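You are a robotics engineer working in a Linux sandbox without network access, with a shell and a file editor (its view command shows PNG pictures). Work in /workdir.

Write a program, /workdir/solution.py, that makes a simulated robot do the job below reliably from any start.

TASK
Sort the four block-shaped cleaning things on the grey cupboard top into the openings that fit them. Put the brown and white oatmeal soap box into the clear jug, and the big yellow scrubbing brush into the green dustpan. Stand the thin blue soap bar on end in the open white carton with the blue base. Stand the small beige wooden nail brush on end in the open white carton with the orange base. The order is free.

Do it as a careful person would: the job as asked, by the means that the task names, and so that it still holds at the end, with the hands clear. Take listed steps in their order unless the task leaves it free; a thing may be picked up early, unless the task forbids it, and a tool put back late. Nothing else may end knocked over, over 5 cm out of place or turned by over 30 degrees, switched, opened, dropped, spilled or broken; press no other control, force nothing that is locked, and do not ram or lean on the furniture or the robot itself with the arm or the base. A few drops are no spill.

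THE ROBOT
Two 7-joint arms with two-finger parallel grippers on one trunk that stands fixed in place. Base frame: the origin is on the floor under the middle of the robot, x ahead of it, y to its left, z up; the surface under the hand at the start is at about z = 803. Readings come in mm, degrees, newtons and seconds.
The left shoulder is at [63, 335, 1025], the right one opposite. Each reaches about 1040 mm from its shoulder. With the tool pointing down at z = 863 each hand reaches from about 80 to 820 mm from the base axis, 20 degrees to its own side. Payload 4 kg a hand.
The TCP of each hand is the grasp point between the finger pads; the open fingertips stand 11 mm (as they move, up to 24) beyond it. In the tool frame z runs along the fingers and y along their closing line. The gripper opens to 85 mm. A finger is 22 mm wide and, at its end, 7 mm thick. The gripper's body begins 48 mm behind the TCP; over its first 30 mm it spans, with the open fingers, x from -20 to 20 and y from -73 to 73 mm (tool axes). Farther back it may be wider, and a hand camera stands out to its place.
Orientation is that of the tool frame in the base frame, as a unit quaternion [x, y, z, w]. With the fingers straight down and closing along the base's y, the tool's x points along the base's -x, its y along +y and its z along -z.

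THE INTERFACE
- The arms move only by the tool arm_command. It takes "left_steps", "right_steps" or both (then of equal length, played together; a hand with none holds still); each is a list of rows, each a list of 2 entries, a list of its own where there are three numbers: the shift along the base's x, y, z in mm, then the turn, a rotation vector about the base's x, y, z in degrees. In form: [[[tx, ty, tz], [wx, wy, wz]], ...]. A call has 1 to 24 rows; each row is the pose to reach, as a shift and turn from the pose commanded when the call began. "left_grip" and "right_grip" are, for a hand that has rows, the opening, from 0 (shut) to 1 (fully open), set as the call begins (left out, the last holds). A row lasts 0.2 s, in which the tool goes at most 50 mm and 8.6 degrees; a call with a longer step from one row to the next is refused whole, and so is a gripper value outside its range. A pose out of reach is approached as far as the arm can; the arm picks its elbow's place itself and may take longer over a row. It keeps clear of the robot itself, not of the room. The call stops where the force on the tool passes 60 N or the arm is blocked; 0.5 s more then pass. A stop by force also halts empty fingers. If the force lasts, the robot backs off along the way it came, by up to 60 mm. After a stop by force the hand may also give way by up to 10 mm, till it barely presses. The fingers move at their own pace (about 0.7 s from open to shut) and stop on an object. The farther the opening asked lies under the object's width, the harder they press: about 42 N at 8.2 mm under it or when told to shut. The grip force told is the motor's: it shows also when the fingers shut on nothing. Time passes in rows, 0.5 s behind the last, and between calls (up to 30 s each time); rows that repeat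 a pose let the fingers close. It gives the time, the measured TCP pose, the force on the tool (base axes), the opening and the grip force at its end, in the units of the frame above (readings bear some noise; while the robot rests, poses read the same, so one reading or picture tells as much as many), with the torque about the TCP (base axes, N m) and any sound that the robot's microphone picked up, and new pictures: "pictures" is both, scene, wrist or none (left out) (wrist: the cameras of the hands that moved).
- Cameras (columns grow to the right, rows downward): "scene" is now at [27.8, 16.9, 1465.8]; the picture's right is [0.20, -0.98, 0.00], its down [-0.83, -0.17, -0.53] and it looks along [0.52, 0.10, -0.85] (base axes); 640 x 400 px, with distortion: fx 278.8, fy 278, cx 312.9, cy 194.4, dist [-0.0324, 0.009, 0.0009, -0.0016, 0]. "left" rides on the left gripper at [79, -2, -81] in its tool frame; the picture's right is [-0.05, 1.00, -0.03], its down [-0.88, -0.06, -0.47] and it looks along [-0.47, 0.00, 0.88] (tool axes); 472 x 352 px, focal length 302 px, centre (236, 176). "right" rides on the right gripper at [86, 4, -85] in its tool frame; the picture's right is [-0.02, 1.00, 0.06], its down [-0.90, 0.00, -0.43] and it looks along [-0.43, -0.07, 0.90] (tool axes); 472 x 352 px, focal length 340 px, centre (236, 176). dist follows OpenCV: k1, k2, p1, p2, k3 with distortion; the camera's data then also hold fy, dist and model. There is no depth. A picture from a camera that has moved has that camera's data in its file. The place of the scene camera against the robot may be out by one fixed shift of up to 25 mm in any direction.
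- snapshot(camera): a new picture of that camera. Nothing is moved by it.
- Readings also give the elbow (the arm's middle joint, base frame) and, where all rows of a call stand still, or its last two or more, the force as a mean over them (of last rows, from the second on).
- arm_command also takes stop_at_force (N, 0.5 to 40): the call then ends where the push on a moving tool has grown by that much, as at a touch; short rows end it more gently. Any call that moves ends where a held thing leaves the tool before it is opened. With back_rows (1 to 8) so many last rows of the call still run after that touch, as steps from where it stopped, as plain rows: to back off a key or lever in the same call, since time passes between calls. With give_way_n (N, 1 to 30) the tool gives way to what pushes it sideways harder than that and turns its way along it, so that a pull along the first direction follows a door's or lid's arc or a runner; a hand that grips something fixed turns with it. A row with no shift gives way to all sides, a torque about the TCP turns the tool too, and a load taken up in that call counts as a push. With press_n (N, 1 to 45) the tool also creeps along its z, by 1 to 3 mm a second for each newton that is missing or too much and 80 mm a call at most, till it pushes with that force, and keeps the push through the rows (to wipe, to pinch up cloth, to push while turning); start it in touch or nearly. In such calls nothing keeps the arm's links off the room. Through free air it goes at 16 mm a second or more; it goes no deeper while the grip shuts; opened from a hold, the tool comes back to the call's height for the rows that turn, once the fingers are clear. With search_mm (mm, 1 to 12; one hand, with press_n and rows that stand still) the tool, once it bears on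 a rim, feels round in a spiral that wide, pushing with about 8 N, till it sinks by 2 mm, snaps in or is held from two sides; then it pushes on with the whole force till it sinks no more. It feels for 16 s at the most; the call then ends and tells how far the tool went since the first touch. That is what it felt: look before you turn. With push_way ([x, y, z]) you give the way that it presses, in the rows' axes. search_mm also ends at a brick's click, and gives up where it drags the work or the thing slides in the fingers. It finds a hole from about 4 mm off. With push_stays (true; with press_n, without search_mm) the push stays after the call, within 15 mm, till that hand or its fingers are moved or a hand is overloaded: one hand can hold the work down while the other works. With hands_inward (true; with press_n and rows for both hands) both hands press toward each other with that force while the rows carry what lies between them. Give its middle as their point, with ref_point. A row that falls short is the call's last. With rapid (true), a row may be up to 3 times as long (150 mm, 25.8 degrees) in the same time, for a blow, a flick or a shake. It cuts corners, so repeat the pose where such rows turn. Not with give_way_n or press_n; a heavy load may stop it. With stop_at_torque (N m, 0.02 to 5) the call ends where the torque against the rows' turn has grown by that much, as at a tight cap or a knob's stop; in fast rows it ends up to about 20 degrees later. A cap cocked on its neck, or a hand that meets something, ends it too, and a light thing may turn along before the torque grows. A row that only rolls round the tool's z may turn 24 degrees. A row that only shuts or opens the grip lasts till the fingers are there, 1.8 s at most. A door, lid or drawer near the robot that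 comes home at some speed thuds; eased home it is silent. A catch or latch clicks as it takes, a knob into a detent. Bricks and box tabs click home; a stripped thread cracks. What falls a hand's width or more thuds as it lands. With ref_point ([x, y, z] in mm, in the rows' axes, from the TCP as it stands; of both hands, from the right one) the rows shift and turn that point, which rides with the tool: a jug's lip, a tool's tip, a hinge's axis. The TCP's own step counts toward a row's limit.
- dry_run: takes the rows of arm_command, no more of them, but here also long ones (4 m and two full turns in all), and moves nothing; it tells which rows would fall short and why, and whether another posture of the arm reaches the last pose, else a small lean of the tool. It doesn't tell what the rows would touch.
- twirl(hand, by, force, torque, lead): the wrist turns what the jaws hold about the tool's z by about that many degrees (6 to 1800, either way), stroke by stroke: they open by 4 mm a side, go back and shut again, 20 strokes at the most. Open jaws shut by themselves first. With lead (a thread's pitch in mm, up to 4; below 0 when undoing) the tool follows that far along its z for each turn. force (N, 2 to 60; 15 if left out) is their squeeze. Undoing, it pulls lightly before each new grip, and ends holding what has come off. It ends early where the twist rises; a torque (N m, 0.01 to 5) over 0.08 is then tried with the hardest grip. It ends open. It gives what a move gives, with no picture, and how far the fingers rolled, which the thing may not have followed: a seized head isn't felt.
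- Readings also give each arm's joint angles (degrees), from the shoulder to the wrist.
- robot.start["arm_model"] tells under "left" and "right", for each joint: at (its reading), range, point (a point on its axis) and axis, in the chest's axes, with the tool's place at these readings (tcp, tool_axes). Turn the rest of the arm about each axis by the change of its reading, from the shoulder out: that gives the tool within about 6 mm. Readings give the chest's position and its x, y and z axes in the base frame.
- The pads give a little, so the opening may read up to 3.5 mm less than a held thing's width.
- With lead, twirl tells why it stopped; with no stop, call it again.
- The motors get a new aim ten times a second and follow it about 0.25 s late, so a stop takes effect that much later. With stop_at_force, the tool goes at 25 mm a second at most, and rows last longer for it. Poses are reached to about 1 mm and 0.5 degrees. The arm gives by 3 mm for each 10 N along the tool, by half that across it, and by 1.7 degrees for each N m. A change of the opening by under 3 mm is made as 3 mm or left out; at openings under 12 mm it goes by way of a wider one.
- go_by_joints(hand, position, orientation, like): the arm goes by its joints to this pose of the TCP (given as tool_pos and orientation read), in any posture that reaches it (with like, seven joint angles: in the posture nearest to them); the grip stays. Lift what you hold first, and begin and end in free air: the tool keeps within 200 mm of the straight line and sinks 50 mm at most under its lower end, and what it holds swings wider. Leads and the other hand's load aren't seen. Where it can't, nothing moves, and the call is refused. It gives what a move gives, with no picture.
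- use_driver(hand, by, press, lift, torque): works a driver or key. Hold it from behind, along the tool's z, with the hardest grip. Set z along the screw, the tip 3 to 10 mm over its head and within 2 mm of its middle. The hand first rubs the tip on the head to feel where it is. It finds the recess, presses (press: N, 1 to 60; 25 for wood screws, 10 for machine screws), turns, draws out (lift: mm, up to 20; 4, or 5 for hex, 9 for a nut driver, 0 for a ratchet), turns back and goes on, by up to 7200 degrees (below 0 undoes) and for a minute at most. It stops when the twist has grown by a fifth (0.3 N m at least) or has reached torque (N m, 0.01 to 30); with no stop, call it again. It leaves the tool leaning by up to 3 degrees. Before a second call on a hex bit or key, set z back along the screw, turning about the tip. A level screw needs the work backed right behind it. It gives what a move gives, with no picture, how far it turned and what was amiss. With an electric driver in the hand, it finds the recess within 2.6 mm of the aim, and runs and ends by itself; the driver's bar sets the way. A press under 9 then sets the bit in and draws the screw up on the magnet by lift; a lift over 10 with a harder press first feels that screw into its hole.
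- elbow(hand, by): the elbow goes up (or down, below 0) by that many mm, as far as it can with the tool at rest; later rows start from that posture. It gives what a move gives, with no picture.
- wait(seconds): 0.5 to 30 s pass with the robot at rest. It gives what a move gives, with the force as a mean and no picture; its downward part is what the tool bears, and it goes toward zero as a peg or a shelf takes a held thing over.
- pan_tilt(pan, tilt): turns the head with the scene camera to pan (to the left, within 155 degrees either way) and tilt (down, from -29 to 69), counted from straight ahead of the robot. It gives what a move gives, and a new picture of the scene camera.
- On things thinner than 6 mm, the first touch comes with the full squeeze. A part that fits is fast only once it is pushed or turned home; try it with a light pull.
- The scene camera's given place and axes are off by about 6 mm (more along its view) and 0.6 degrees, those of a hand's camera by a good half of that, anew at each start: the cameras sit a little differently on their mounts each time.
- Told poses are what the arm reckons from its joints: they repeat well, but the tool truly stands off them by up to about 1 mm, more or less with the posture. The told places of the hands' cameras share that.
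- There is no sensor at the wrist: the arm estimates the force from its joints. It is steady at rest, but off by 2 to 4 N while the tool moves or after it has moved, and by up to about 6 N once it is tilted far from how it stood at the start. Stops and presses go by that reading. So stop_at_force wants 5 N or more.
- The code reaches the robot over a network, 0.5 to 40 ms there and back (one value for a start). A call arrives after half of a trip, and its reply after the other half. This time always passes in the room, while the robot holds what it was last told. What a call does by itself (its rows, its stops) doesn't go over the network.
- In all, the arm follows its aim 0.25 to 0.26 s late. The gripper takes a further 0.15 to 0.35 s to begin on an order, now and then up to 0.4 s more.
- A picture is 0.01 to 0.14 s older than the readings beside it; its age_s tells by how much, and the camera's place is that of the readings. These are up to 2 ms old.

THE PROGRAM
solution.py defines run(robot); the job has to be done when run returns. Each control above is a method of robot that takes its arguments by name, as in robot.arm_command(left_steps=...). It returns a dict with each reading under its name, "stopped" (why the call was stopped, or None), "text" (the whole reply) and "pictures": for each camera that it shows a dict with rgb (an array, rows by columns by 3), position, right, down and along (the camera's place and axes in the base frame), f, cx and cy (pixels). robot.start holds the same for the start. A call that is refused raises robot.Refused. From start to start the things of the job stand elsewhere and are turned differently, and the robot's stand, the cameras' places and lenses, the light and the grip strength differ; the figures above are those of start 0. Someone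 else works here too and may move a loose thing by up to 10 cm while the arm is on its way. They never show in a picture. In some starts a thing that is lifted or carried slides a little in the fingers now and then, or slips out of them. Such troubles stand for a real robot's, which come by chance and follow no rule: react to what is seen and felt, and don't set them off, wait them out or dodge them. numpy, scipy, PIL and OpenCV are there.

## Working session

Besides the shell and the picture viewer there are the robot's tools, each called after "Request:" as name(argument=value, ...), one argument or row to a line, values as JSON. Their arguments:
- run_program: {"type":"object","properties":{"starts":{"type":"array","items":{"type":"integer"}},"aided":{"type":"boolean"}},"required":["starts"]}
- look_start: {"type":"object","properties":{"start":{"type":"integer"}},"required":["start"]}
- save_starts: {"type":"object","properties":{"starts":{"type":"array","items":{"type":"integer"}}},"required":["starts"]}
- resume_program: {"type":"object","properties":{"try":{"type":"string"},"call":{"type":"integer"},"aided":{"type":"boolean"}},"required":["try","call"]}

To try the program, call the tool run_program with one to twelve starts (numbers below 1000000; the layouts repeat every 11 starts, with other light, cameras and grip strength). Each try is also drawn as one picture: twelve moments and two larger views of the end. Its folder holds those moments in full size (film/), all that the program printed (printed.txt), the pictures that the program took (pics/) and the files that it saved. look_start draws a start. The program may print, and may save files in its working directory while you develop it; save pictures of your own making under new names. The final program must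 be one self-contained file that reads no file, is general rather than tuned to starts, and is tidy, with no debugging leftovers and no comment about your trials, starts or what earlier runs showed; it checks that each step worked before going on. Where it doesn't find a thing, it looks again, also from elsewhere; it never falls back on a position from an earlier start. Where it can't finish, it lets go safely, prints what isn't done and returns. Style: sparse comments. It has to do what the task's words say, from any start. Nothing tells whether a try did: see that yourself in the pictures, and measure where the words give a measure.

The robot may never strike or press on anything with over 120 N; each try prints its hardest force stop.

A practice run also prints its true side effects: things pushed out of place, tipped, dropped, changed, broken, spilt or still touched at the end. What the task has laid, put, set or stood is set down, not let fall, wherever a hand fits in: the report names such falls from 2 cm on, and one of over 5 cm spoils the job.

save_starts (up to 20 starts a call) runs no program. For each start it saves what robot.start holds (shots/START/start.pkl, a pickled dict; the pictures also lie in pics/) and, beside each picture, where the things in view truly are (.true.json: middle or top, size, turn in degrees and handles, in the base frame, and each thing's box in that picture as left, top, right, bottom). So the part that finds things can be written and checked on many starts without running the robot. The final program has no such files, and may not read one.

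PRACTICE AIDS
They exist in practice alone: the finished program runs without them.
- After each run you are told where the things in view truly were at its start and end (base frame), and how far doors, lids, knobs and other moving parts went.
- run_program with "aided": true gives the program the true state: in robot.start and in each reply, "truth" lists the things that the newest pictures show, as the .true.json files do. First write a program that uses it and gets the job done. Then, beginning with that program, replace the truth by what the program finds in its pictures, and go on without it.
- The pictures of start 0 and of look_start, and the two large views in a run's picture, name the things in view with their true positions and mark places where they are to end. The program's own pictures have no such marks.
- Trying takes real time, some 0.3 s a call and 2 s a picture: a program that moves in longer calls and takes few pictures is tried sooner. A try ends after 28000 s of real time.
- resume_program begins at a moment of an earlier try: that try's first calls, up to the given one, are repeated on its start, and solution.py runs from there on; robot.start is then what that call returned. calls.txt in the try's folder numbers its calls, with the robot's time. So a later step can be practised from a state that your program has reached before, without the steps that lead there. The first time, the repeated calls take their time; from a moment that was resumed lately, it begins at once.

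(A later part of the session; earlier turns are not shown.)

```bash
cd /workdir && cat src/c_model.py src/d_find.py
```

```text
# ---------------------------------------------------------------- shapes

def ring(length, width, corner, z):
    """A level rounded rectangle, anticlockwise."""
    angles = np.radians([a + b for a in (0, 90, 180, 270) for b in (0, 30, 60, 90)])
    signs = np.repeat([(1, 1), (-1, 1), (-1, -1), (1, -1)], 4, 0)
    xy = signs * [length / 2 - corner, width / 2 - corner] + corner * np.c_[np.cos(angles), np.sin(angles)]
    return np.c_[xy, np.full(16, float(z))]


def circle(radius, z, first=0, last=360, step=15):
    angles = np.radians(np.arange(first, last + 1, step))
    return np.c_[radius * np.cos(angles), radius * np.sin(angles), np.full(len(angles), float(z))]


def closed(points):
    return np.r_[points, points[:1]]


def block(length, width, low, high, corner, edge):
    return np.concatenate([ring(length - 2 * inset, width - 2 * inset, max(corner - inset, 0.5), z)
                           for inset, rise in ((edge, 0), (0.3 * edge, 0.3 * edge), (0, edge))
                           for z in (low + rise, high - rise)])


BALL = unit(np.delete(grid(*[(-1, 0, 1)] * 3), 13, 0))


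def tube(a, b, radius):
    return np.r_[BALL * radius + a, BALL * radius + b]


class Shape:
    """Convex solids, each with the cue that shows its outline, and lines drawn on them.

    A line is (cue, points, the side it is seen from). `rests` are the ways the shape can lie,
    `handle` is the box (middle, size) that the fingers take, `hollow` the room in a container.
    """

    def __init__(self, solids, lines=(), rests=(np.eye(4),), period=360, handle=None, hollow=None, hides=True):
        self.solids, self.lines, self.rests, self.period, self.hides = solids, lines, rests, period, hides
        self.corners = np.concatenate([points for _, points in solids])
        self.low, self.high = self.corners.min(0), self.corners.max(0)
        self.handle = np.array(handle or ((0, 0, 0), self.high - self.low), float)
        self.planes = [bounding_planes(points) for _, points in solids]
        self.hollow = None if hollow is None else Shape([(None, hollow)])

    def skin(self):
        return np.concatenate([surface_points(points) for _, points in self.solids])

    def distance(self, points):
        """A lower bound of each point's distance from the shape, negative inside it."""
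        columns = np.ascontiguousarray(points.T, np.float32)
        outside = np.min([(normals @ columns - offsets[:, None]).max(0) for normals, offsets in self.planes], 0)
        return np.maximum(outside, -self.hollow.distance(points)) if self.hollow else outside


def surface_points(points):
    spacing = np.clip(np.ptp(points, axis=0).max() / 6, 6, 20)
    spots = []
    for a, b, c in points[ConvexHull(points).simplices]:
        steps = np.linspace(0, 1, int(1.5 * np.linalg.norm([b - a, c - a, c - b], axis=1).max() / spacing) + 2)
        shares = grid(steps, steps)
        spots.append(a + shares[shares.sum(1) < 1.001] @ [b - a, c - a])
    spots = np.concatenate(spots)
    return np.r_[points, spots[np.unique(np.round(spots / spacing), axis=0, return_index=True)[1]]]


def bounding_planes(points):
    """Planes (normals, offsets) that enclose the points: their larger faces and a few diagonals."""
    hull = ConvexHull(points)
    a, b, c = points[hull.simplices].transpose(1, 0, 2)
    areas = np.linalg.norm(np.cross(b - a, c - a), axis=1)
    normals = list(BALL[np.count_nonzero(BALL, axis=1) < 3])
    for normal in hull.equations[areas > 0.08 * areas.max(), :3]:
        if np.max(np.array(normals) @ normal) < 0.995:
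            normals.append(normal)
    normals = np.array(normals, np.float32)
    return normals, (points @ normals.T).max(0).astype(np.float32)


def scrubber_plate():
    half = [(81, 3), (74, 11), (55, 27), (40, 31.5), (0, 29), (-74, 23), (-81, 17)]
    return mirrored(*[(x, y, z) for x, y in half for z in (-18, -6)])


def jug_rim():
    return closed(np.r_[circle(58.5, 145.5, -140, 140, 10), [(-69, 7, 145.5), (-71, 0, 145.5), (-69, -7, 145.5)]])


def mirrored(*points):
    return np.array([(x, side * y, z) for x, y, z in points for side in (-1, 1)], float)


def boxes(*spans):
    return Shape([(None, grid(*span)) for span in spans])


BAR, NAIL, SOAP, SCRUBBER = "blue soap bar", "nail brush", "soap box", "scrubbing brush"
JUG, PAN, BLUE, ORANGE = "jug", "dustpan", "blue carton", "orange carton"
GOALS = {SCRUBBER: PAN, SOAP: JUG, NAIL: ORANGE, BAR: BLUE}
ON_END = (turn(y=90), turn(y=-90))
ON_ANY_FACE = (np.eye(4), turn(x=90), turn(x=-90), turn(x=180)) + ON_END

CARTON = Shape([("plain", np.r_[np.r_[ring(59, 58, 3, 0), ring(61.5, 61, 3, 78)] + (0, 2.3, 0), ring(45, 51, 3, 120)])],
               [("hole", closed(ring(44, 49.5, 3, 120.5)), UP)], period=90,
               hollow=grid((-22, 22), (-24.5, 24.5), (3, 400)))
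SHAPES = {
    PAN: Shape([("green", mirrored((-44.5, 121, 0), (-43.5, 121.5, 47.5), (12, 121, 48), (126, 123, 9.5), (126, 123, 0))),
                ("green", tube((-40, 0, 47), (-159, 0, 47), 12)),
                (None, grid((-50, -28), (-12, 12), (40, 64))),
                (None, mirrored((126, 123, 0), (126, 123, 12), (171.5, 123, 3), (171.5, 123, 0)))],
               [("hole", closed(ring(45.5, 245, 1, 2) + (149, 0, 0)), UP)],
               hollow=grid((-28, 400), (-116, 116), (4, 400)), hides=False),
    SCRUBBER: Shape([("yellow", scrubber_plate()),
                     ("yellow", tube((-53, 0, 31.5), (38, 0, 31.5), (12, 12.7, 11))),
                     ("yellow", tube((42, 0, 29), (55, 0, -6), (10, 12, 10))),
                     ("yellow", tube((-63, 0, 24), (-65, 0, -6), (10, 12, 10))),
                     (None, block(150, 50, -42, -18, 15, 1))],
                    rests=(np.eye(4), turn(x=115), turn(x=-115), turn(x=78), turn(x=-78)),
                    handle=((-5, 0, 31.5), (80, 25.5, 22))),
    BLUE: CARTON,
    ORANGE: CARTON,
    BAR: Shape([("blue", block(58, 43, -4.5, 4.5, 3, 2.5))], rests=ON_ANY_FACE, period=180),
    NAIL: Shape([("warm", block(96, 36.5, -3, 17, 11, 4)), (None, block(82, 28, -17, -3, 8, 1))],
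                rests=ON_ANY_FACE),
    SOAP: Shape([("plain", block(92, 62, -17, 17, 3, 2.5))],
                [("warm", closed(np.r_[[(-45, -10, 16.5), (-45, -30, 16), (45, -30, 16), (45, -10, 16.5)],
                                       circle(18, 17, 195, 345, 30)[::-1] + (0, -5, 0)]), UP)],
                rests=ON_ANY_FACE),
    JUG: Shape([("plain", np.r_[circle(50.5, 0), circle(60.5, 145.5)]),
                (None, grid((50, 102), (-11, 11), (25, 140))),
                (None, np.r_[jug_rim()[-6:], [(-55, 0, 105)]])],
               [("rim", jug_rim(), UP), ("plain", circle(50, 1.5), UP)],
               hollow=np.r_[circle(48.5, 4), circle(74, 400)], hides=False),
}

CUPBOARD = Shape([(None, grid((-220, 200), (-400, 400), (-800, 0)))],
                 [("crack", np.array([(-202, 400, -2), (-202, -400, -2.0)]), UP),
                  ("plain", np.array([(-220.5, 400, -2.5), (-220.5, -400, -2.5)]), UP),
                  ("plain", np.array([(-200, -400, 0), (199, -400, 0), (199, 400, 0), (-200, 400, 0.0)]), UP)])
# Around the cupboard, in its frame: wall, window sill, window, and the cabinet to its right.
ROOM = boxes(((203, 400), (-1500, 1500), (-800, 270)), ((161, 400), (-1500, 1500), (247, 283)),
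             ((270, 400), (-1500, 1500), (270, 1500)), ((-300, 203), (-1400, -570), (-800, 100)))
UNSEEN = boxes(((-220, 200), (-440, 440), (0, 150)))
TRUNK = boxes(((-200, 110), (-110, 110), (700, 1600)), ((-20, 140), (250, 410), (700, 1100)),
              ((-20, 140), (-410, -250), (700, 1100)))


class Thing:
    def __init__(self, shape, pose, scale=1.0):
        self.shape, self.pose, self.scale = shape, pose, scale
        self.score = self.support = 0.0

    def moved(self, pose):
        return Thing(self.shape, pose, self.scale)

    @property
    def position(self):
        return self.pose[:3, 3]

    @property
    def corners(self):
        return self.world(self.shape.corners)

    @property
    def skin(self):
        return self.world(self.shape.skin)

    def world(self, points):
        return apply(self.pose, np.asarray(points, float) * self.scale)

    def local(self, points):
        return apply(inverse(self.pose), points) / self.scale

    def solids(self):
        return [self.world(points) for _, points in self.shape.solids]

    def clearance(self, points, most=40.0):
        """How near the points come to the thing, counted up to `most`."""
        local = self.local(points)
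        local = local[np.all((local > self.shape.low - most) & (local < self.shape.high + most), axis=1)]
        return min(most, self.shape.distance(local).min() * self.scale) if len(local) else most

    def contains(self, other):
        spot = self.local([other.position])
        return self.shape.hollow.distance(spot)[0] < 0 and np.all(spot < self.shape.high)

    def strays(self, other):
        """The farthest that any corner lies from its place in another pose of the same thing."""
        return np.linalg.norm(self.corners - other.corners, axis=1).max()
# ---------------------------------------------------------------- finding things

# Freedom of a fit: shifts along and turns about three axes, and scale.
ON_TOP = (30, 30, 0, 0, 0, 20, 0)
SIZED = (30, 30, 0, 0, 0, 20, 0.02)
IN_GRIP = (8, 0.5, 8, 1, 10, 1, 0)
LOOSE = (20, 20, 20, 15, 15, 15, 0)
# Share of a thing's outline that has to lie on clear edges.
SEEN, SURE = 0.3, 0.5


def along_line(view, thing, line, spacing):
    """Evenly spread points of a polyline, their pixels, and the normals to its right in the world."""
    pixels = view.project(thing.world(line))
    steps = np.diff(pixels, axis=0)
    lengths = np.linalg.norm(steps, axis=1) + 1e-9
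    ends = np.cumsum(lengths)
    count = int(np.clip(ends[-1] / spacing, 8, 160))
    run = (np.arange(count) + 0.5) * ends[-1] / count
    index = np.searchsorted(ends, run)
    points = line[index + 1] - np.diff(line, axis=0)[index] * ((ends[index] - run) / lengths[index])[:, None]
    return points, view.project(thing.world(points)), (steps / lengths[:, None])[index, ::-1] * (-1, 1)


def outline(view, thing, free):
    """The visible edges of a thing: (cue, model points, pixels, outward normals)."""
    solids = [(cue, points) for cue, points in thing.shape.solids if cue]
    hulls, lines = [], []
    for cue, points in solids:
        pixels = view.project(thing.world(points))
        order = closed(cv2.convexHull(pixels.astype(np.float32), clockwise=True, returnPoints=False)[:, 0])
        hulls.append(pixels[order])
        lines.append((cue, points[order]))
    eye = apply(inverse(thing.pose), view.eye)
    lines += [(cue, line) for cue, line, side in thing.shape.lines if unit(eye - line[0]) @ side > 0.25]
    for k, (cue, line) in enumerate(lines):
        points, pixels, normals = along_line(view, thing, line, 3.0)
        seen = sample(free, pixels) > 0
        for hull in hulls[:k] + hulls[k + 1:] if k < len(hulls) else ():
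            outward = unit(np.diff(hull, axis=0))[:, ::-1] * (-1, 1)
            seen &= (pixels @ outward.T - np.sum(hull[1:] * outward, 1)).max(1) > 0.5
        if seen.any():
            yield cue, points[seen], pixels[seen], normals[seen]


def edge_offsets(view, cue, pixels, normals, reach):
    """For each point, how far out along its normal the edge lies, and how clear it is (0 to 1)."""
    steps = np.arange(-reach - 3, reach + 4.0)
    spots = pixels[:, None] + normals[:, None] * steps[:, None]
    aside = normals[:, None, ::-1] * (1, -1)
    image = view.map(cue if cue in HUES else "colour" if cue == "plain" else "grey")
    profile = sample(image, np.array([spots - aside, spots + aside])).mean(0)
    drop = profile[:, 1:-3] - profile[:, 3:-1]
    crest = profile[:, 2:-2] - (profile[:, :-4] + profile[:, 4:]) / 2
    if cue == "plain":
        response = np.linalg.norm(drop, axis=2) / 0.07
    elif cue == "rim":
        response = np.maximum(crest, -0.5 * crest) / 0.02 - np.abs(drop) / 0.06
    else:
        response = {"crack": -crest, "hole": -0.5 * drop}.get(cue, drop) / 0.045
    before, middle, after = response[:, :-2], response[:, 1:-1], response[:, 2:]
    peaks = np.where((middle >= before) & (middle > after), np.maximum(middle, 0), 0)
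    best = np.arange(len(pixels)), np.argmax(peaks / (peaks + 1.5) * (1 - 0.5 * (steps[3:-3] / reach) ** 2), 1)
    fine = (before - after)[best] / np.minimum(2 * (before - 2 * middle + after)[best], -1e-6)
    return steps[3:-3][best[1]] + np.clip(fine, -0.5, 0.5), peaks[best] ** 2 / (1 + peaks[best] ** 2)


def unhidden(view, thing, others):
    """Mask of the pixels where neither the robot nor another thing stands before this one."""
    front = []
    for other in others:
        offset = other.position - thing.position
        if other.shape.hides and (offset[2] > 70 or (view.eye - thing.position)[:2] @ offset[:2] > 0):
            front += other.solids()
    return view.map("free") & (1 - view.cover(front, 2)) if front else view.map("free")


def fit(thing, views, others=(), freedom=ON_TOP, axes=np.eye(4), reaches=(9, 6, 4, 3, 2)):
    """A copy of the thing, moved within its freedom until its edges meet those in the views."""
    thing = thing.moved(thing.pose)
    masks = [unhidden(view, thing, others) for view in views]
    freedom, total = np.array(freedom, float), np.zeros(7)
    for reach in reaches:
        rows, offsets, weights = [], [], []
        for view, mask in zip(views, masks):
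            for cue, points, pixels, normals in outline(view, thing, mask):
                offset, clarity = edge_offsets(view, cue, pixels, normals, reach)
                spots = thing.world(points)
                arms = spots - thing.position
                slope = np.sum((view.project(spots + 0.1 * np.eye(3)[:, None]) - pixels) * normals, 2).T * 10
                rows.append(np.c_[slope @ axes[:3, :3], np.radians(np.cross(arms, slope)) @ axes[:3, :3],
                                  np.sum(slope * arms, 1)] * freedom)
                offsets.append(offset)
                weights.append(clarity)
        if not rows:
            thing.score = thing.support = 0.0
            break
        rows, offsets, clarity = np.concatenate(rows), np.concatenate(offsets), np.concatenate(weights)
        step = np.zeros(7)
        for _ in range(4):
            weights = 0.2 * clarity / (1 + ((offsets - rows @ step) / (0.4 * reach)) ** 2)
            step = np.linalg.solve(rows.T * weights @ rows + np.eye(7), rows.T @ (weights * offsets) - total)
        total += step
        change = step * freedom
        thing.pose = placed(turn(*axes[:3, :3] @ change[3:6]) @ thing.pose, thing.position + axes[:3, :3] @ change[:3])
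        thing.scale *= 1 + change[6]
        thing.support = len(offsets)
        thing.score = np.sum(clarity * np.exp(-((offsets - rows @ step) / 1.5) ** 2)) / (len(offsets) + 5)
    return thing


def plan_marks(shape, rest):
    """Level outlines (cue, polyline) by which a shape lying this way is known from above."""
    lines = [(cue, apply(rest, line)) for cue, line, side in shape.lines if rest[2, :3] @ side > 0.9]
    cue, points = shape.solids[0]
    if cue in HUES or shape is SHAPES[SOAP]:
        points = apply(rest, points)
        rim = closed(points[ConvexHull(points[:, :2]).vertices])
        rim[:, 2] = 15 if shape is SHAPES[PAN] else points[:, 2].max() - 2
        lines.append((cue, rim))
    return lines


def proposals(shape, rest, views, level, others, count, cell=3.0):
    """Likely poses of a shape on the level plane, by matching its marks against all views at once."""
    xs, ys = np.arange(-300, 300, cell), np.arange(-540, 540, cell)
    yaws = np.arange(-16, 16.1, 1.0) if shape is CUPBOARD else np.arange(0, shape.period, 10.0)
    masks = [view.map("free") & (1 - view.cover([p for o in others if o.shape.hides for p in o.solids()], 2))
             for view in views]
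    scores = np.zeros((len(yaws), len(xs), len(ys)), np.float32)
    for cue, line in plan_marks(shape, rest):
        plane = apply(level, grid(xs, ys, [line[:, 2].mean()])).reshape(len(xs), len(ys), 3)
        sums, seen = 0, 0
        for view, mask in zip(views, masks):
            pixels = view.project(plane)
            free = cv2.erode(sample(mask, pixels), np.ones((3, 3), np.uint8)).astype(np.float32)
            colour = sample(cv2.GaussianBlur(view.map("colour"), (0, 0), 0.8), pixels)
            dx, dy = np.gradient(colour, axis=(0, 1))
            power = np.sum(dx * dx + dy * dy, 2) + 1e-3
            paint = np.minimum(sample(view.map(cue), pixels) / 0.25, 1) if cue in HUES else \
                -2.5 * colour.mean(2) + 1.4 if cue == "hole" else 0 * free
            sums = sums + free * np.array([np.sum(dx * dx - dy * dy, 2) / power, np.sum(2 * dx * dy, 2) / power, paint])
            seen = seen + free
        evidence = [cv2.GaussianBlur(layer / (seen + 0.7), (0, 0), 0.8) for layer in sums]
        half = int(np.linalg.norm(line[:, :2], axis=1).max() / cell) + 5
        for k, yaw in enumerate(yaws):
            corners = apply(turn(z=yaw), line)[:, 1::-1] / cell + half
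            stencils = np.zeros((3, 2 * half + 1, 2 * half + 1), np.float32)
            for a, b in zip(corners[:-1], corners[1:]):
                angle = 2 * np.arctan2(b[0] - a[0], b[1] - a[1])
                for stencil, value in zip(stencils, (-np.cos(angle), -np.sin(angle))):
                    cv2.line(stencil, np.round(a).astype(int), np.round(b).astype(int), value)
            stencils[:2] /= np.hypot(stencils[0], stencils[1]).sum()
            inside = cv2.fillPoly(stencils[2].copy(), [np.round(corners).astype(np.int32)], 1.0)
            around = cv2.dilate(inside, np.ones((5, 5), np.uint8)) - inside
            stencils[2] = inside / inside.sum() - around / around.sum()
            for layer, stencil in zip(evidence, stencils):
                if layer.any():
                    scores[k] += cv2.filter2D(layer, -1, stencil, borderType=cv2.BORDER_CONSTANT)
    best, which = scores.max(0), scores.argmax(0)
    best[(np.abs(xs)[:, None] > 225) | (np.abs(ys) > 420)] = -9
    i, j = np.nonzero(best == ndimage.maximum_filter(best, 11))
    return [level @ shift(xs[i[k]], ys[j[k]]) @ turn(z=yaws[which[i[k], j[k]]]) @ rest
            for k in np.argsort(-best[i, j])[:count]]


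def resting(shape, rest, scale=1.0):
    """The rest pose raised until the shape's lowest point is at z = 0."""
    return shift(z=-apply(rest, shape.corners * scale)[:, 2].min()) @ rest


def best_of(things):
    return max(things, key=lambda thing: thing.score)


def find_cupboard(views, guess, rises):
    freedom = (30, 30, 15 * (len(views) > 1), 0, 0, 5, 0)
    rough = best_of(fit(Thing(CUPBOARD, pose), views, (), freedom) for z in rises
                    for pose in proposals(CUPBOARD, np.eye(4), views, guess @ shift(z=z), (), 1))
    return best_of(fit(rough.moved(rough.pose @ shift(x)), views, (), freedom) for x in (-18, 0, 18))


def base_colour(carton, views, others):
    """Which carton this is, by the colour printed low on its sides; None if that does not show."""
    shares = []
    for yaw in (0, 90):
        sums, count = np.zeros(2), 0
        for view, side in itertools.product(views, (-1, 1)):
            face = carton.pose @ turn(z=yaw) @ shift(30 * side)
            if side * unit(view.eye - face[:3, 3]) @ face[:3, 0] > 0.12:
                pixels = view.project(apply(face, grid([0], np.arange(-24, 25, 6), np.arange(5, 36, 6))))
                pixels = pixels[sample(unhidden(view, carton, others), pixels) > 0]
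                sums += [np.sum(sample(view.map(hue), pixels) > 0.3) for hue in ("blue", "warm")]
                count += len(pixels)
        shares.append(sums / (count + 20))
    return (BLUE, ORANGE)[np.max(shares, 0).argmax()] if np.max(shares) > 0.06 else None


def find(name, views, top, others):
    """The best sighting of a thing anywhere on the cupboard, however it lies."""
    shape, sightings = SHAPES[name], []
    for rest in shape.rests:
        for pose in proposals(shape, resting(shape, rest), views, top, others, 4):
            thing = fit(Thing(shape, pose), views, others)
            if shape is CARTON:
                thing = best_of(fit(thing.moved(thing.pose @ turn(z=yaw)), views, others, reaches=(5, 3, 2, 2))
                                for yaw in (0, 90, 180, 270)) if base_colour(thing, views, others) == name else Thing(shape, pose)
            sightings.append(thing)
        if best_of(sightings).score > SURE:
            break
    thing = best_of(sightings)
    for freedom in (SIZED, LOOSE) if name in GOALS else (SIZED,):
        freer = fit(thing, views, others, freedom, reaches=(6, 4, 3, 2, 2))
        if freer.score > 1.15 * thing.score > 0:
            thing = freer
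    return thing
```

```bash
cd /workdir && cat src/e_arm.py src/f_watch.py
```

```text
# ---------------------------------------------------------------- the robot

def fingertip(width):
    """How far the fingertips stand beyond the TCP at this opening."""
    return np.sqrt(57.1 ** 2 - (width / 2 - 5.5) ** 2) - 33.0


def finger_blocks(width):
    """Corners of the convex parts of both fingers, in the tool frame."""
    y, z = width / 2, fingertip(width)
    out, back = min(68, 62.5 + 0.11 * width), -63 - 0.28 * width
    sections = [(11, [(y, z), (y + 7, z), (y + 7, z - 38), (y, z - 38)]),
                (7.5, [(y + 7, z - 6), (y + 13.5, z - 8), (y + 13.5, z - 40), (y + 7, z - 40)]),
                (13.5, [(y + 2, z - 39), (y + 28, z - 45), (y + 31.5, z - 49), (out, back), (out, back - 6), (10, -88)]),
                (19.5, [(y + 2, z - 39), (y + 14, z - 39), (20, -80), (7, -80)])]
    return [np.array([(x, side * v, w) for x in (-half, half) for v, w in corners])
            for side in (-1, 1) for half, corners in sections]


@functools.lru_cache(maxsize=None)
def hand_shape(width):
    """Fingers, body, cameras and wrist."""
    rest = [np.r_[ring(46, 88, 20, -70), circle(44, -95, step=30), circle(44, -260, step=30)],
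            grid((-59, -30), (-18, 18), (-132, -83)), grid((62, 108), (-16, 22), (-135, -76)),
            grid((0, 78), (-48, 48), (-168, -132)), np.r_[circle(70, -255, step=30), circle(70, -350, step=30)]]
    return Shape([(None, points) for points in finger_blocks(width) + rest])


def hand_at(pose, width):
    return Thing(hand_shape(int(round(np.clip(width, 0, OPEN)))), pose)


def span(load):
    """Width of a load between the pads. A load is a thing with its pose in the tool frame."""
    return load.shape.handle[1, np.abs(load.pose[1, :3]).argmax()] * load.scale


def squared(load):
    """The load as the closing pads leave it: flat against them and midway between them."""
    axis = np.abs(load.pose[1, :3]).argmax()
    middle = load.world(load.shape.handle[0])
    square = turn(*swing(load.pose[:3, axis] * np.sign(load.pose[1, axis]), (0, 1, 0)))
    return load.moved(shift(middle[0], 0, middle[2]) @ square @ shift(*-middle) @ load.pose)


def clearance(points, obstacles):
    return min(obstacle.clearance(points) for obstacle in obstacles)


def tightness(room):
    """Cost of passing something this closely."""
    return np.inf if room < 1.5 else max(0, 16 - room) ** 2 / 25


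class Arm:
    """One arm: its readings, its load, and where it can reach."""

    def __init__(self, hand, start, picture):
        self.hand, self.side, self.load = hand, SIDE[hand], None
        self.read(start)
        self.lens = inverse(self.pose) @ View(hand, picture, Mount(), ()).told
        model = {key: np.array(value) for key, value in start["arm_model"][hand].items()}
        self.shoulder = start["chest position"] + model["point"][1] @ start["chest axes"]
        self.links = np.linalg.norm(np.diff([*model["point"][1::2], model["tcp"]], axis=0), axis=1)
        x, _, z = model["tool_axes"]
        self.no_roll = angle_about(z, model["axis"][5], x) - np.sign(model["axis"][6] @ z) * model["at"][6]
        self.parking = shift(300, 560 * self.side, 1180) @ downward(140 * self.side)

    def read(self, reply):
        self.pose = shift(*reply[self.hand + "_tool_pos"])
        self.pose[:3, :3] = Rotation.from_quat(reply[self.hand + "_orientation"]).as_matrix()
        self.width = reply[self.hand + "_grip_width"]
        self.elbow = np.array(reply[self.hand + "_elbow"])

    def is_at(self, pose, within=3):
        return max(gap(self.pose, pose)) < within

    def held(self):
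        return self.load.moved(self.pose @ self.load.pose)

    def solids(self):
        wrist = apply(self.pose, (0, 0, -self.links[2]))
        beads = np.r_[np.linspace(self.shoulder, self.elbow, 9), np.linspace(self.elbow, wrist, 7)]
        return hand_at(self.pose, self.width).solids() + [bead + 68 * BALL for bead in beads]

    def posture(self, pose):
        """With the elbow straight up: the degrees left to the nearest joint limit, and the elbow's height."""
        upper, fore, hand = self.links
        x, z = pose[:3, 0], pose[:3, 2]
        reach = pose[:3, 3] - hand * z - self.shoulder
        bend = np.arccos(np.clip((reach @ reach - upper ** 2 - fore ** 2) / (2 * upper * fore), -1, 1))
        hinge = unit((-reach[1], reach[0], 0))
        forearm = unit(reach * (fore + upper * np.cos(bend)) + np.cross(hinge, reach) * upper * np.sin(bend))
        wrist = swing(forearm, z)
        roll = (angle_about(z, unit(wrist), x) - self.no_roll + 180) % 360 - 180
        spare = min(np.degrees(bend) - 18, 142 - np.degrees(bend), 114 - np.linalg.norm(wrist),
                    np.linalg.norm(wrist) - 8, 165 - abs(angle_about(forearm, hinge, unit(wrist))), 165 - abs(roll))
        return spare, (self.shoulder + reach - fore * forearm)[2]

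    def strain(self, *poses):
        """Cost of coming near a joint limit at these poses."""
        spare = min(self.posture(pose)[0] for pose in poses)
        return np.inf if spare < 0 else max(0, 15 - spare) ** 2 / 75

    def vantage(self, orientation, target, distance):
        """The pose with this orientation from which the hand's camera looks at the target."""
        lens = placed(orientation, 0) @ self.lens
        return placed(orientation, target - apply(lens, unit((0, -0.15, 1)) * distance))


class Rig:
    """Moves the robot among what is known of its surroundings, and takes pictures."""

    DETOURS = ((0, 0, 0), (0, 0, 60), (-80, 0, 20), (0, 0, 140), (-90, 0, 100), (-170, 0, 60))

    def __init__(self, robot):
        self.robot = robot
        self.arms = [Arm(hand, robot.start, robot.start["pictures"].get(hand) or self.picture(hand)) for hand in SIDE]
        self.mounts = {camera: Mount() for camera in (*SIDE, "scene")}
        self.fixtures = [Thing(TRUNK, np.eye(4))]
        self.cupboard = None
        self.things = {}
        self.unsure = True

    def other(self, arm):
        return self.arms[arm is self.arms[0]]

    def besides(self, *names):
        return [thing for name, thing in self.things.items() if name not in names]

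    def surroundings(self):
        if not self.cupboard:
            return self.fixtures
        return self.fixtures + self.besides() + [self.cupboard] + [Thing(UNSEEN, self.cupboard.pose)] * self.unsure

    def call(self, control, **arguments):
        try:
            reply = getattr(self.robot, control)(**arguments)
        except self.robot.Refused as refusal:
            raise Trouble(f"{control} was refused: {refusal}") from refusal
        for arm in self.arms:
            arm.read(reply)
        for arm in self.arms:
            if arm.load and arm.width < span(arm.load) - 6:
                arm.load = None
                raise Trouble(f"the {arm.hand} hand has lost what it held")
        return reply

    def picture(self, camera):
        return self.robot.snapshot(camera=camera)["pictures"][camera]

    def look(self, *arms, scene=True):
        self.call("wait", seconds=0.5)
        hidden = {arm.hand: [apply(arm.pose, points) for points in finger_blocks(arm.width)] + self.other(arm).solids()
                  for arm in arms}
        if scene:
            hidden["scene"] = self.arms[0].solids() + self.arms[1].solids()
        return [View(camera, self.picture(camera), self.mounts[camera], parts) for camera, parts in hidden.items()]

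    def play(self, arm, path, **options):
        """Runs through the poses; tells whether that was stopped."""
        start = arm.pose
        for first in range(0, len(path), 23):
            poses = path[first:first + 23]
            rows = [[(pose[:3, 3] - start[:3, 3]).tolist(), rotvec(pose @ inverse(start)).tolist()] for pose in poses]
            if self.call("arm_command", **{arm.hand + "_steps": rows + rows[-1:]}, **options)["stopped"]:
                return True
            start = poses[-1]
            if not arm.is_at(start):
                break
        return False

    def grip(self, arm, width):
        self.call("arm_command", **{arm.hand + "_steps": [[[0, 0, 0], [0, 0, 0]]],
                                    arm.hand + "_grip": float(np.clip(width / OPEN, 0, 1))})

    def feel(self, arm, goal, force):
        """Goes straight and slowly until the tool touches something; returns the distance left."""
        self.play(arm, line(arm.pose, goal, 5), stop_at_force=force)
        return gap(arm.pose, goal)[0]

    def withdraw(self, arm, way):
        self.play(arm, line(arm.pose, shift(*way) @ arm.pose, 12))

    def route(self, arm, goal):
        """A clear path to the goal, as pairs of a pose and whether it is close to something."""
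        other = self.other(arm)
        obstacles = self.surroundings() + [hand_at(other.pose, other.width)] + ([other.held()] if other.load else [])
        skin = np.concatenate([part.skin for part in (hand_at(np.eye(4), arm.width), arm.load) if part])

        def rooms(pose):
            return np.array([obstacle.clearance(apply(pose, skin)) for obstacle in obstacles])

        ends = [(pose, rooms(pose)) for pose in (arm.pose, goal)]
        spare = min(-3, arm.posture(arm.pose)[0] - 3)
        for out, into in sorted(itertools.product(self.DETOURS, repeat=2), key=lambda pair: np.abs(pair).sum()):
            for long_way in (False, True):
                leave, enter = shift(*out) @ arm.pose, shift(*into) @ goal
                path = (line(arm.pose, leave) * any(out) + line(leave, enter, long_way=long_way)
                        + line(enter, goal) * any(into))
                if any(arm.posture(pose)[0] < spare for pose in path):
                    continue
                close = []
                for pose in path:
                    room = rooms(pose)
                    wanted = np.min([there - 1 + 0.12 * sum(gap(pose, end)) for end, there in ends], 0)
                    if np.any(room < np.minimum(wanted, 22)):
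                        break
                    close.append(room.min() < 12)
                else:
                    return list(zip(path, close))
        raise Trouble(f"the {arm.hand} hand finds no clear way")

    def travel(self, arm, goal, width=None):
        if width is not None and width < arm.width - 2:
            self.grip(arm, width)
        for _ in range(3):
            if arm.is_at(goal):
                break
            for close, steps in itertools.groupby(self.route(arm, goal), lambda step: step[1]):
                path = [pose for pose, _ in steps]
                if self.play(arm, path, **({"stop_at_force": 15} if close else {})):
                    raise Trouble(f"the {arm.hand} hand was stopped on its way")
                if not arm.is_at(path[-1]):
                    break
            droop = arm.posture(arm.pose)[1] - arm.elbow[2]
            if droop > (40 if arm.is_at(goal) else 8):
                self.call("elbow", hand=arm.hand, by=float(droop))
        if not arm.is_at(goal):
            raise Trouble(f"the {arm.hand} hand does not get to its place")
        if width is not None and width > arm.width + 2:
            self.grip(arm, width)

    def park(self, arm):
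        self.travel(arm, arm.parking, None if arm.load else OPEN)


# ---------------------------------------------------------------- keeping track

class Watcher(Rig):
    """Keeps the places of the things up to date."""

    # Pictures of a tour: the point looked at (cupboard frame, y to the hand's side), distance, yaw, tilt.
    TOUR = ((0, 130, 440, 25, -10), (0, 210, 420, 90, -15), (0, 10, 350, 130, 20),
            (-30, 160, 400, 180, 20), (-10, 70, 400, 260, -15))

    def __init__(self, robot):
        super().__init__(robot)
        self.calibrated = False
        self.done = set()

    def set_cupboard(self, cupboard):
        self.cupboard = cupboard
        self.fixtures[1:] = [Thing(ROOM, cupboard.pose)]

    def face_cupboard(self):
        for pan in (5, -12, 22):
            self.call("pan_tilt", pan=pan, tilt=54)
            cupboard = find_cupboard(self.look(), shift(480, 0, 803), [0])
            if cupboard.score > SEEN:
                return self.set_cupboard(cupboard)
        raise Trouble("the cupboard is not in view")

    def peek(self, arm, options, scene=False):
        """Pictures from the cheapest of these poses that is safe; none if there is no such pose."""
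        def risk(pose):
            parts = [hand_at(pose, OPEN)] + ([arm.load.moved(pose @ arm.load.pose)] if arm.load else [])
            room = clearance(np.concatenate([part.skin for part in parts]), self.surroundings())
            return arm.strain(pose) + tightness(room - (12 if self.calibrated else 24))

        choice = cheapest(options, risk)[1]
        if not choice:
            return []
        self.travel(arm, choice[0], None if arm.load else OPEN)
        return self.look(arm, scene=scene)

    def peek_into(self, arm, target):
        poses = [(abs(tilt - 18) / 4 + distance / 60, arm.vantage(downward(yaw, tilt), target, distance))
                 for yaw in range(0, 360, 30) for tilt in (18, 8, -4) for distance in (220, 280, 340)]
        return self.peek(arm, [(cost + gap(arm.pose, pose)[1] / 90, pose) for cost, pose in poses], scene=True)

    def tour(self, outward, twist):
        views = self.look()
        for arm in self.arms:
            for x, y, distance, yaw, tilt in self.TOUR:
                target = self.cupboard.world((x, arm.side * (y + outward) - 40, 0))
                pose = arm.vantage(downward(arm.side * (yaw + twist), tilt), target, distance)
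                inward = unit((arm.shoulder - target) * (1, 1, 0))
                views += self.peek(arm, [((pull + abs(rise)) / 30, shift(*inward * pull + UP * rise) @ pose)
                                         for pull in (0, 40, 80, 140) for rise in (0, -40, 40, 90)])
            self.park(arm)
        return views

    def survey(self, wanted):
        """Looks over the whole cupboard, from ever new sides while a wanted thing is missing."""
        self.unsure = True
        for arm in sorted(self.arms, key=lambda each: each.load is not None):
            self.park(arm)
        if not self.cupboard:
            self.face_cupboard()
        views = []
        for outward, twist in ((0, 0), (110, 30), (-70, -20)):
            views += self.tour(outward, twist)
            if not self.calibrated:
                if not calibrate(views, self.cupboard.pose, self.mounts):
                    continue
                self.set_cupboard(find_cupboard(views, self.cupboard.pose, (-14, 0, 14)))
                self.calibrated = True
            self.take_stock(views)
            if all(name in self.things or name in self.done or self.in_hand(name) for name in wanted):
                break
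        if not self.calibrated:
            raise Trouble("the cameras could not be calibrated")
        self.unsure = False

    def in_hand(self, name):
        return next((arm for arm in self.arms if arm.load and arm.load.shape is SHAPES[name]), None)

    def take_stock(self, views):
        sightings = {name: fit(thing, views, self.besides(name)) for name, thing in self.things.items()}
        self.things = {name: thing for name, thing in sightings.items()
                       if thing.score > SURE and thing.strays(self.things[name]) < 8}
        for name in SHAPES:
            if name not in self.things and not self.in_hand(name):
                thing = find(name, views, self.cupboard.pose, self.besides())
                if thing.score > (SURE if name in self.done else SEEN):
                    self.things[name] = thing
        for name, goal in GOALS.items():
            if name in self.things and goal in self.things and not self.things[goal].contains(self.things[name]):
                self.done.discard(name)

    def recheck(self, views, name):
        """Updates a thing from close by, and makes sure that it and its neighbours are still in place."""
        held = [arm.held() for arm in self.arms if arm.load]
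        sighting = fit(self.things[name], views, self.besides(name) + held)
        if sighting.score < SEEN or sighting.strays(self.things[name]) > 15:
            raise Trouble(f"the {name} does not show where it was")
        self.things[name] = sighting
        for other, thing in self.things.items():
            if other != name and other not in self.done and gap(thing.pose, sighting.pose)[0] < 260:
                seen = fit(thing, views, self.besides(other) + held, reaches=(5, 3, 2))
                if seen.support > 50 and (seen.score < 0.25 or gap(seen.pose, thing.pose)[0] > 10):
                    raise Trouble(f"the {other} does not show where it was")

    def measure(self, arm, views, starts=((0, 0, 0),)):
        """Finds how the load sits in the fingers; returns how far that is from what was thought."""
        before, pads = arm.held(), arm.pose @ shift(z=12)
        sighting = best_of(fit(before.moved(pads @ shift(x, 0, z) @ turn(y=angle) @ inverse(pads) @ before.pose),
                               views, (), IN_GRIP, arm.pose, (14, 9, 6, 4, 3, 2)) for x, z, angle in starts)
        if sighting.score < SURE and len(starts) == 1:
            return self.measure(arm, views, grid((0, -10, 10), (0, 10), (0, -18, 18, -40, 40)))
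        if sighting.score < 0.2:
            return np.inf
        arm.load = sighting.moved(inverse(arm.pose) @ sighting.pose)
        return sighting.strays(before)

    def meeting_place(self):
        """A point above the cupboard, between the arms and away from the openings."""
        spots = self.cupboard.world(grid(np.arange(-110, 11, 20), np.arange(-240, 241, 20), [215]))
        cost = np.linalg.norm((spots[:, :2] - (410, 0)) * (1, 0.5), axis=1)
        for name in {JUG, BLUE, ORANGE} & self.things.keys():
            cost += np.maximum(0, 130 - np.linalg.norm((spots - self.things[name].position)[:, :2], axis=1))
        return spots[cost.argmin()]

    def inspect(self, arm):
        """Shows the load's flat side to the other hand's camera and measures it."""
        viewer, spot = self.other(arm), self.meeting_place()
        slanted = turn(x=-45 * arm.side) @ downward(180)
        self.travel(arm, placed(slanted, spot - apply(slanted, arm.load.position)))
        poses = [viewer.vantage(turn(x=45 * arm.side) @ downward(yaw * viewer.side), spot, 240) for yaw in (270, 225, 180)]
        views = self.peek(viewer, [(gap(viewer.pose, pose)[1] / 45, pose) for pose in poses])
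        if not views or np.isinf(self.measure(arm, views + self.look(arm))):
            raise Trouble("the load cannot be made out in the fingers")
```

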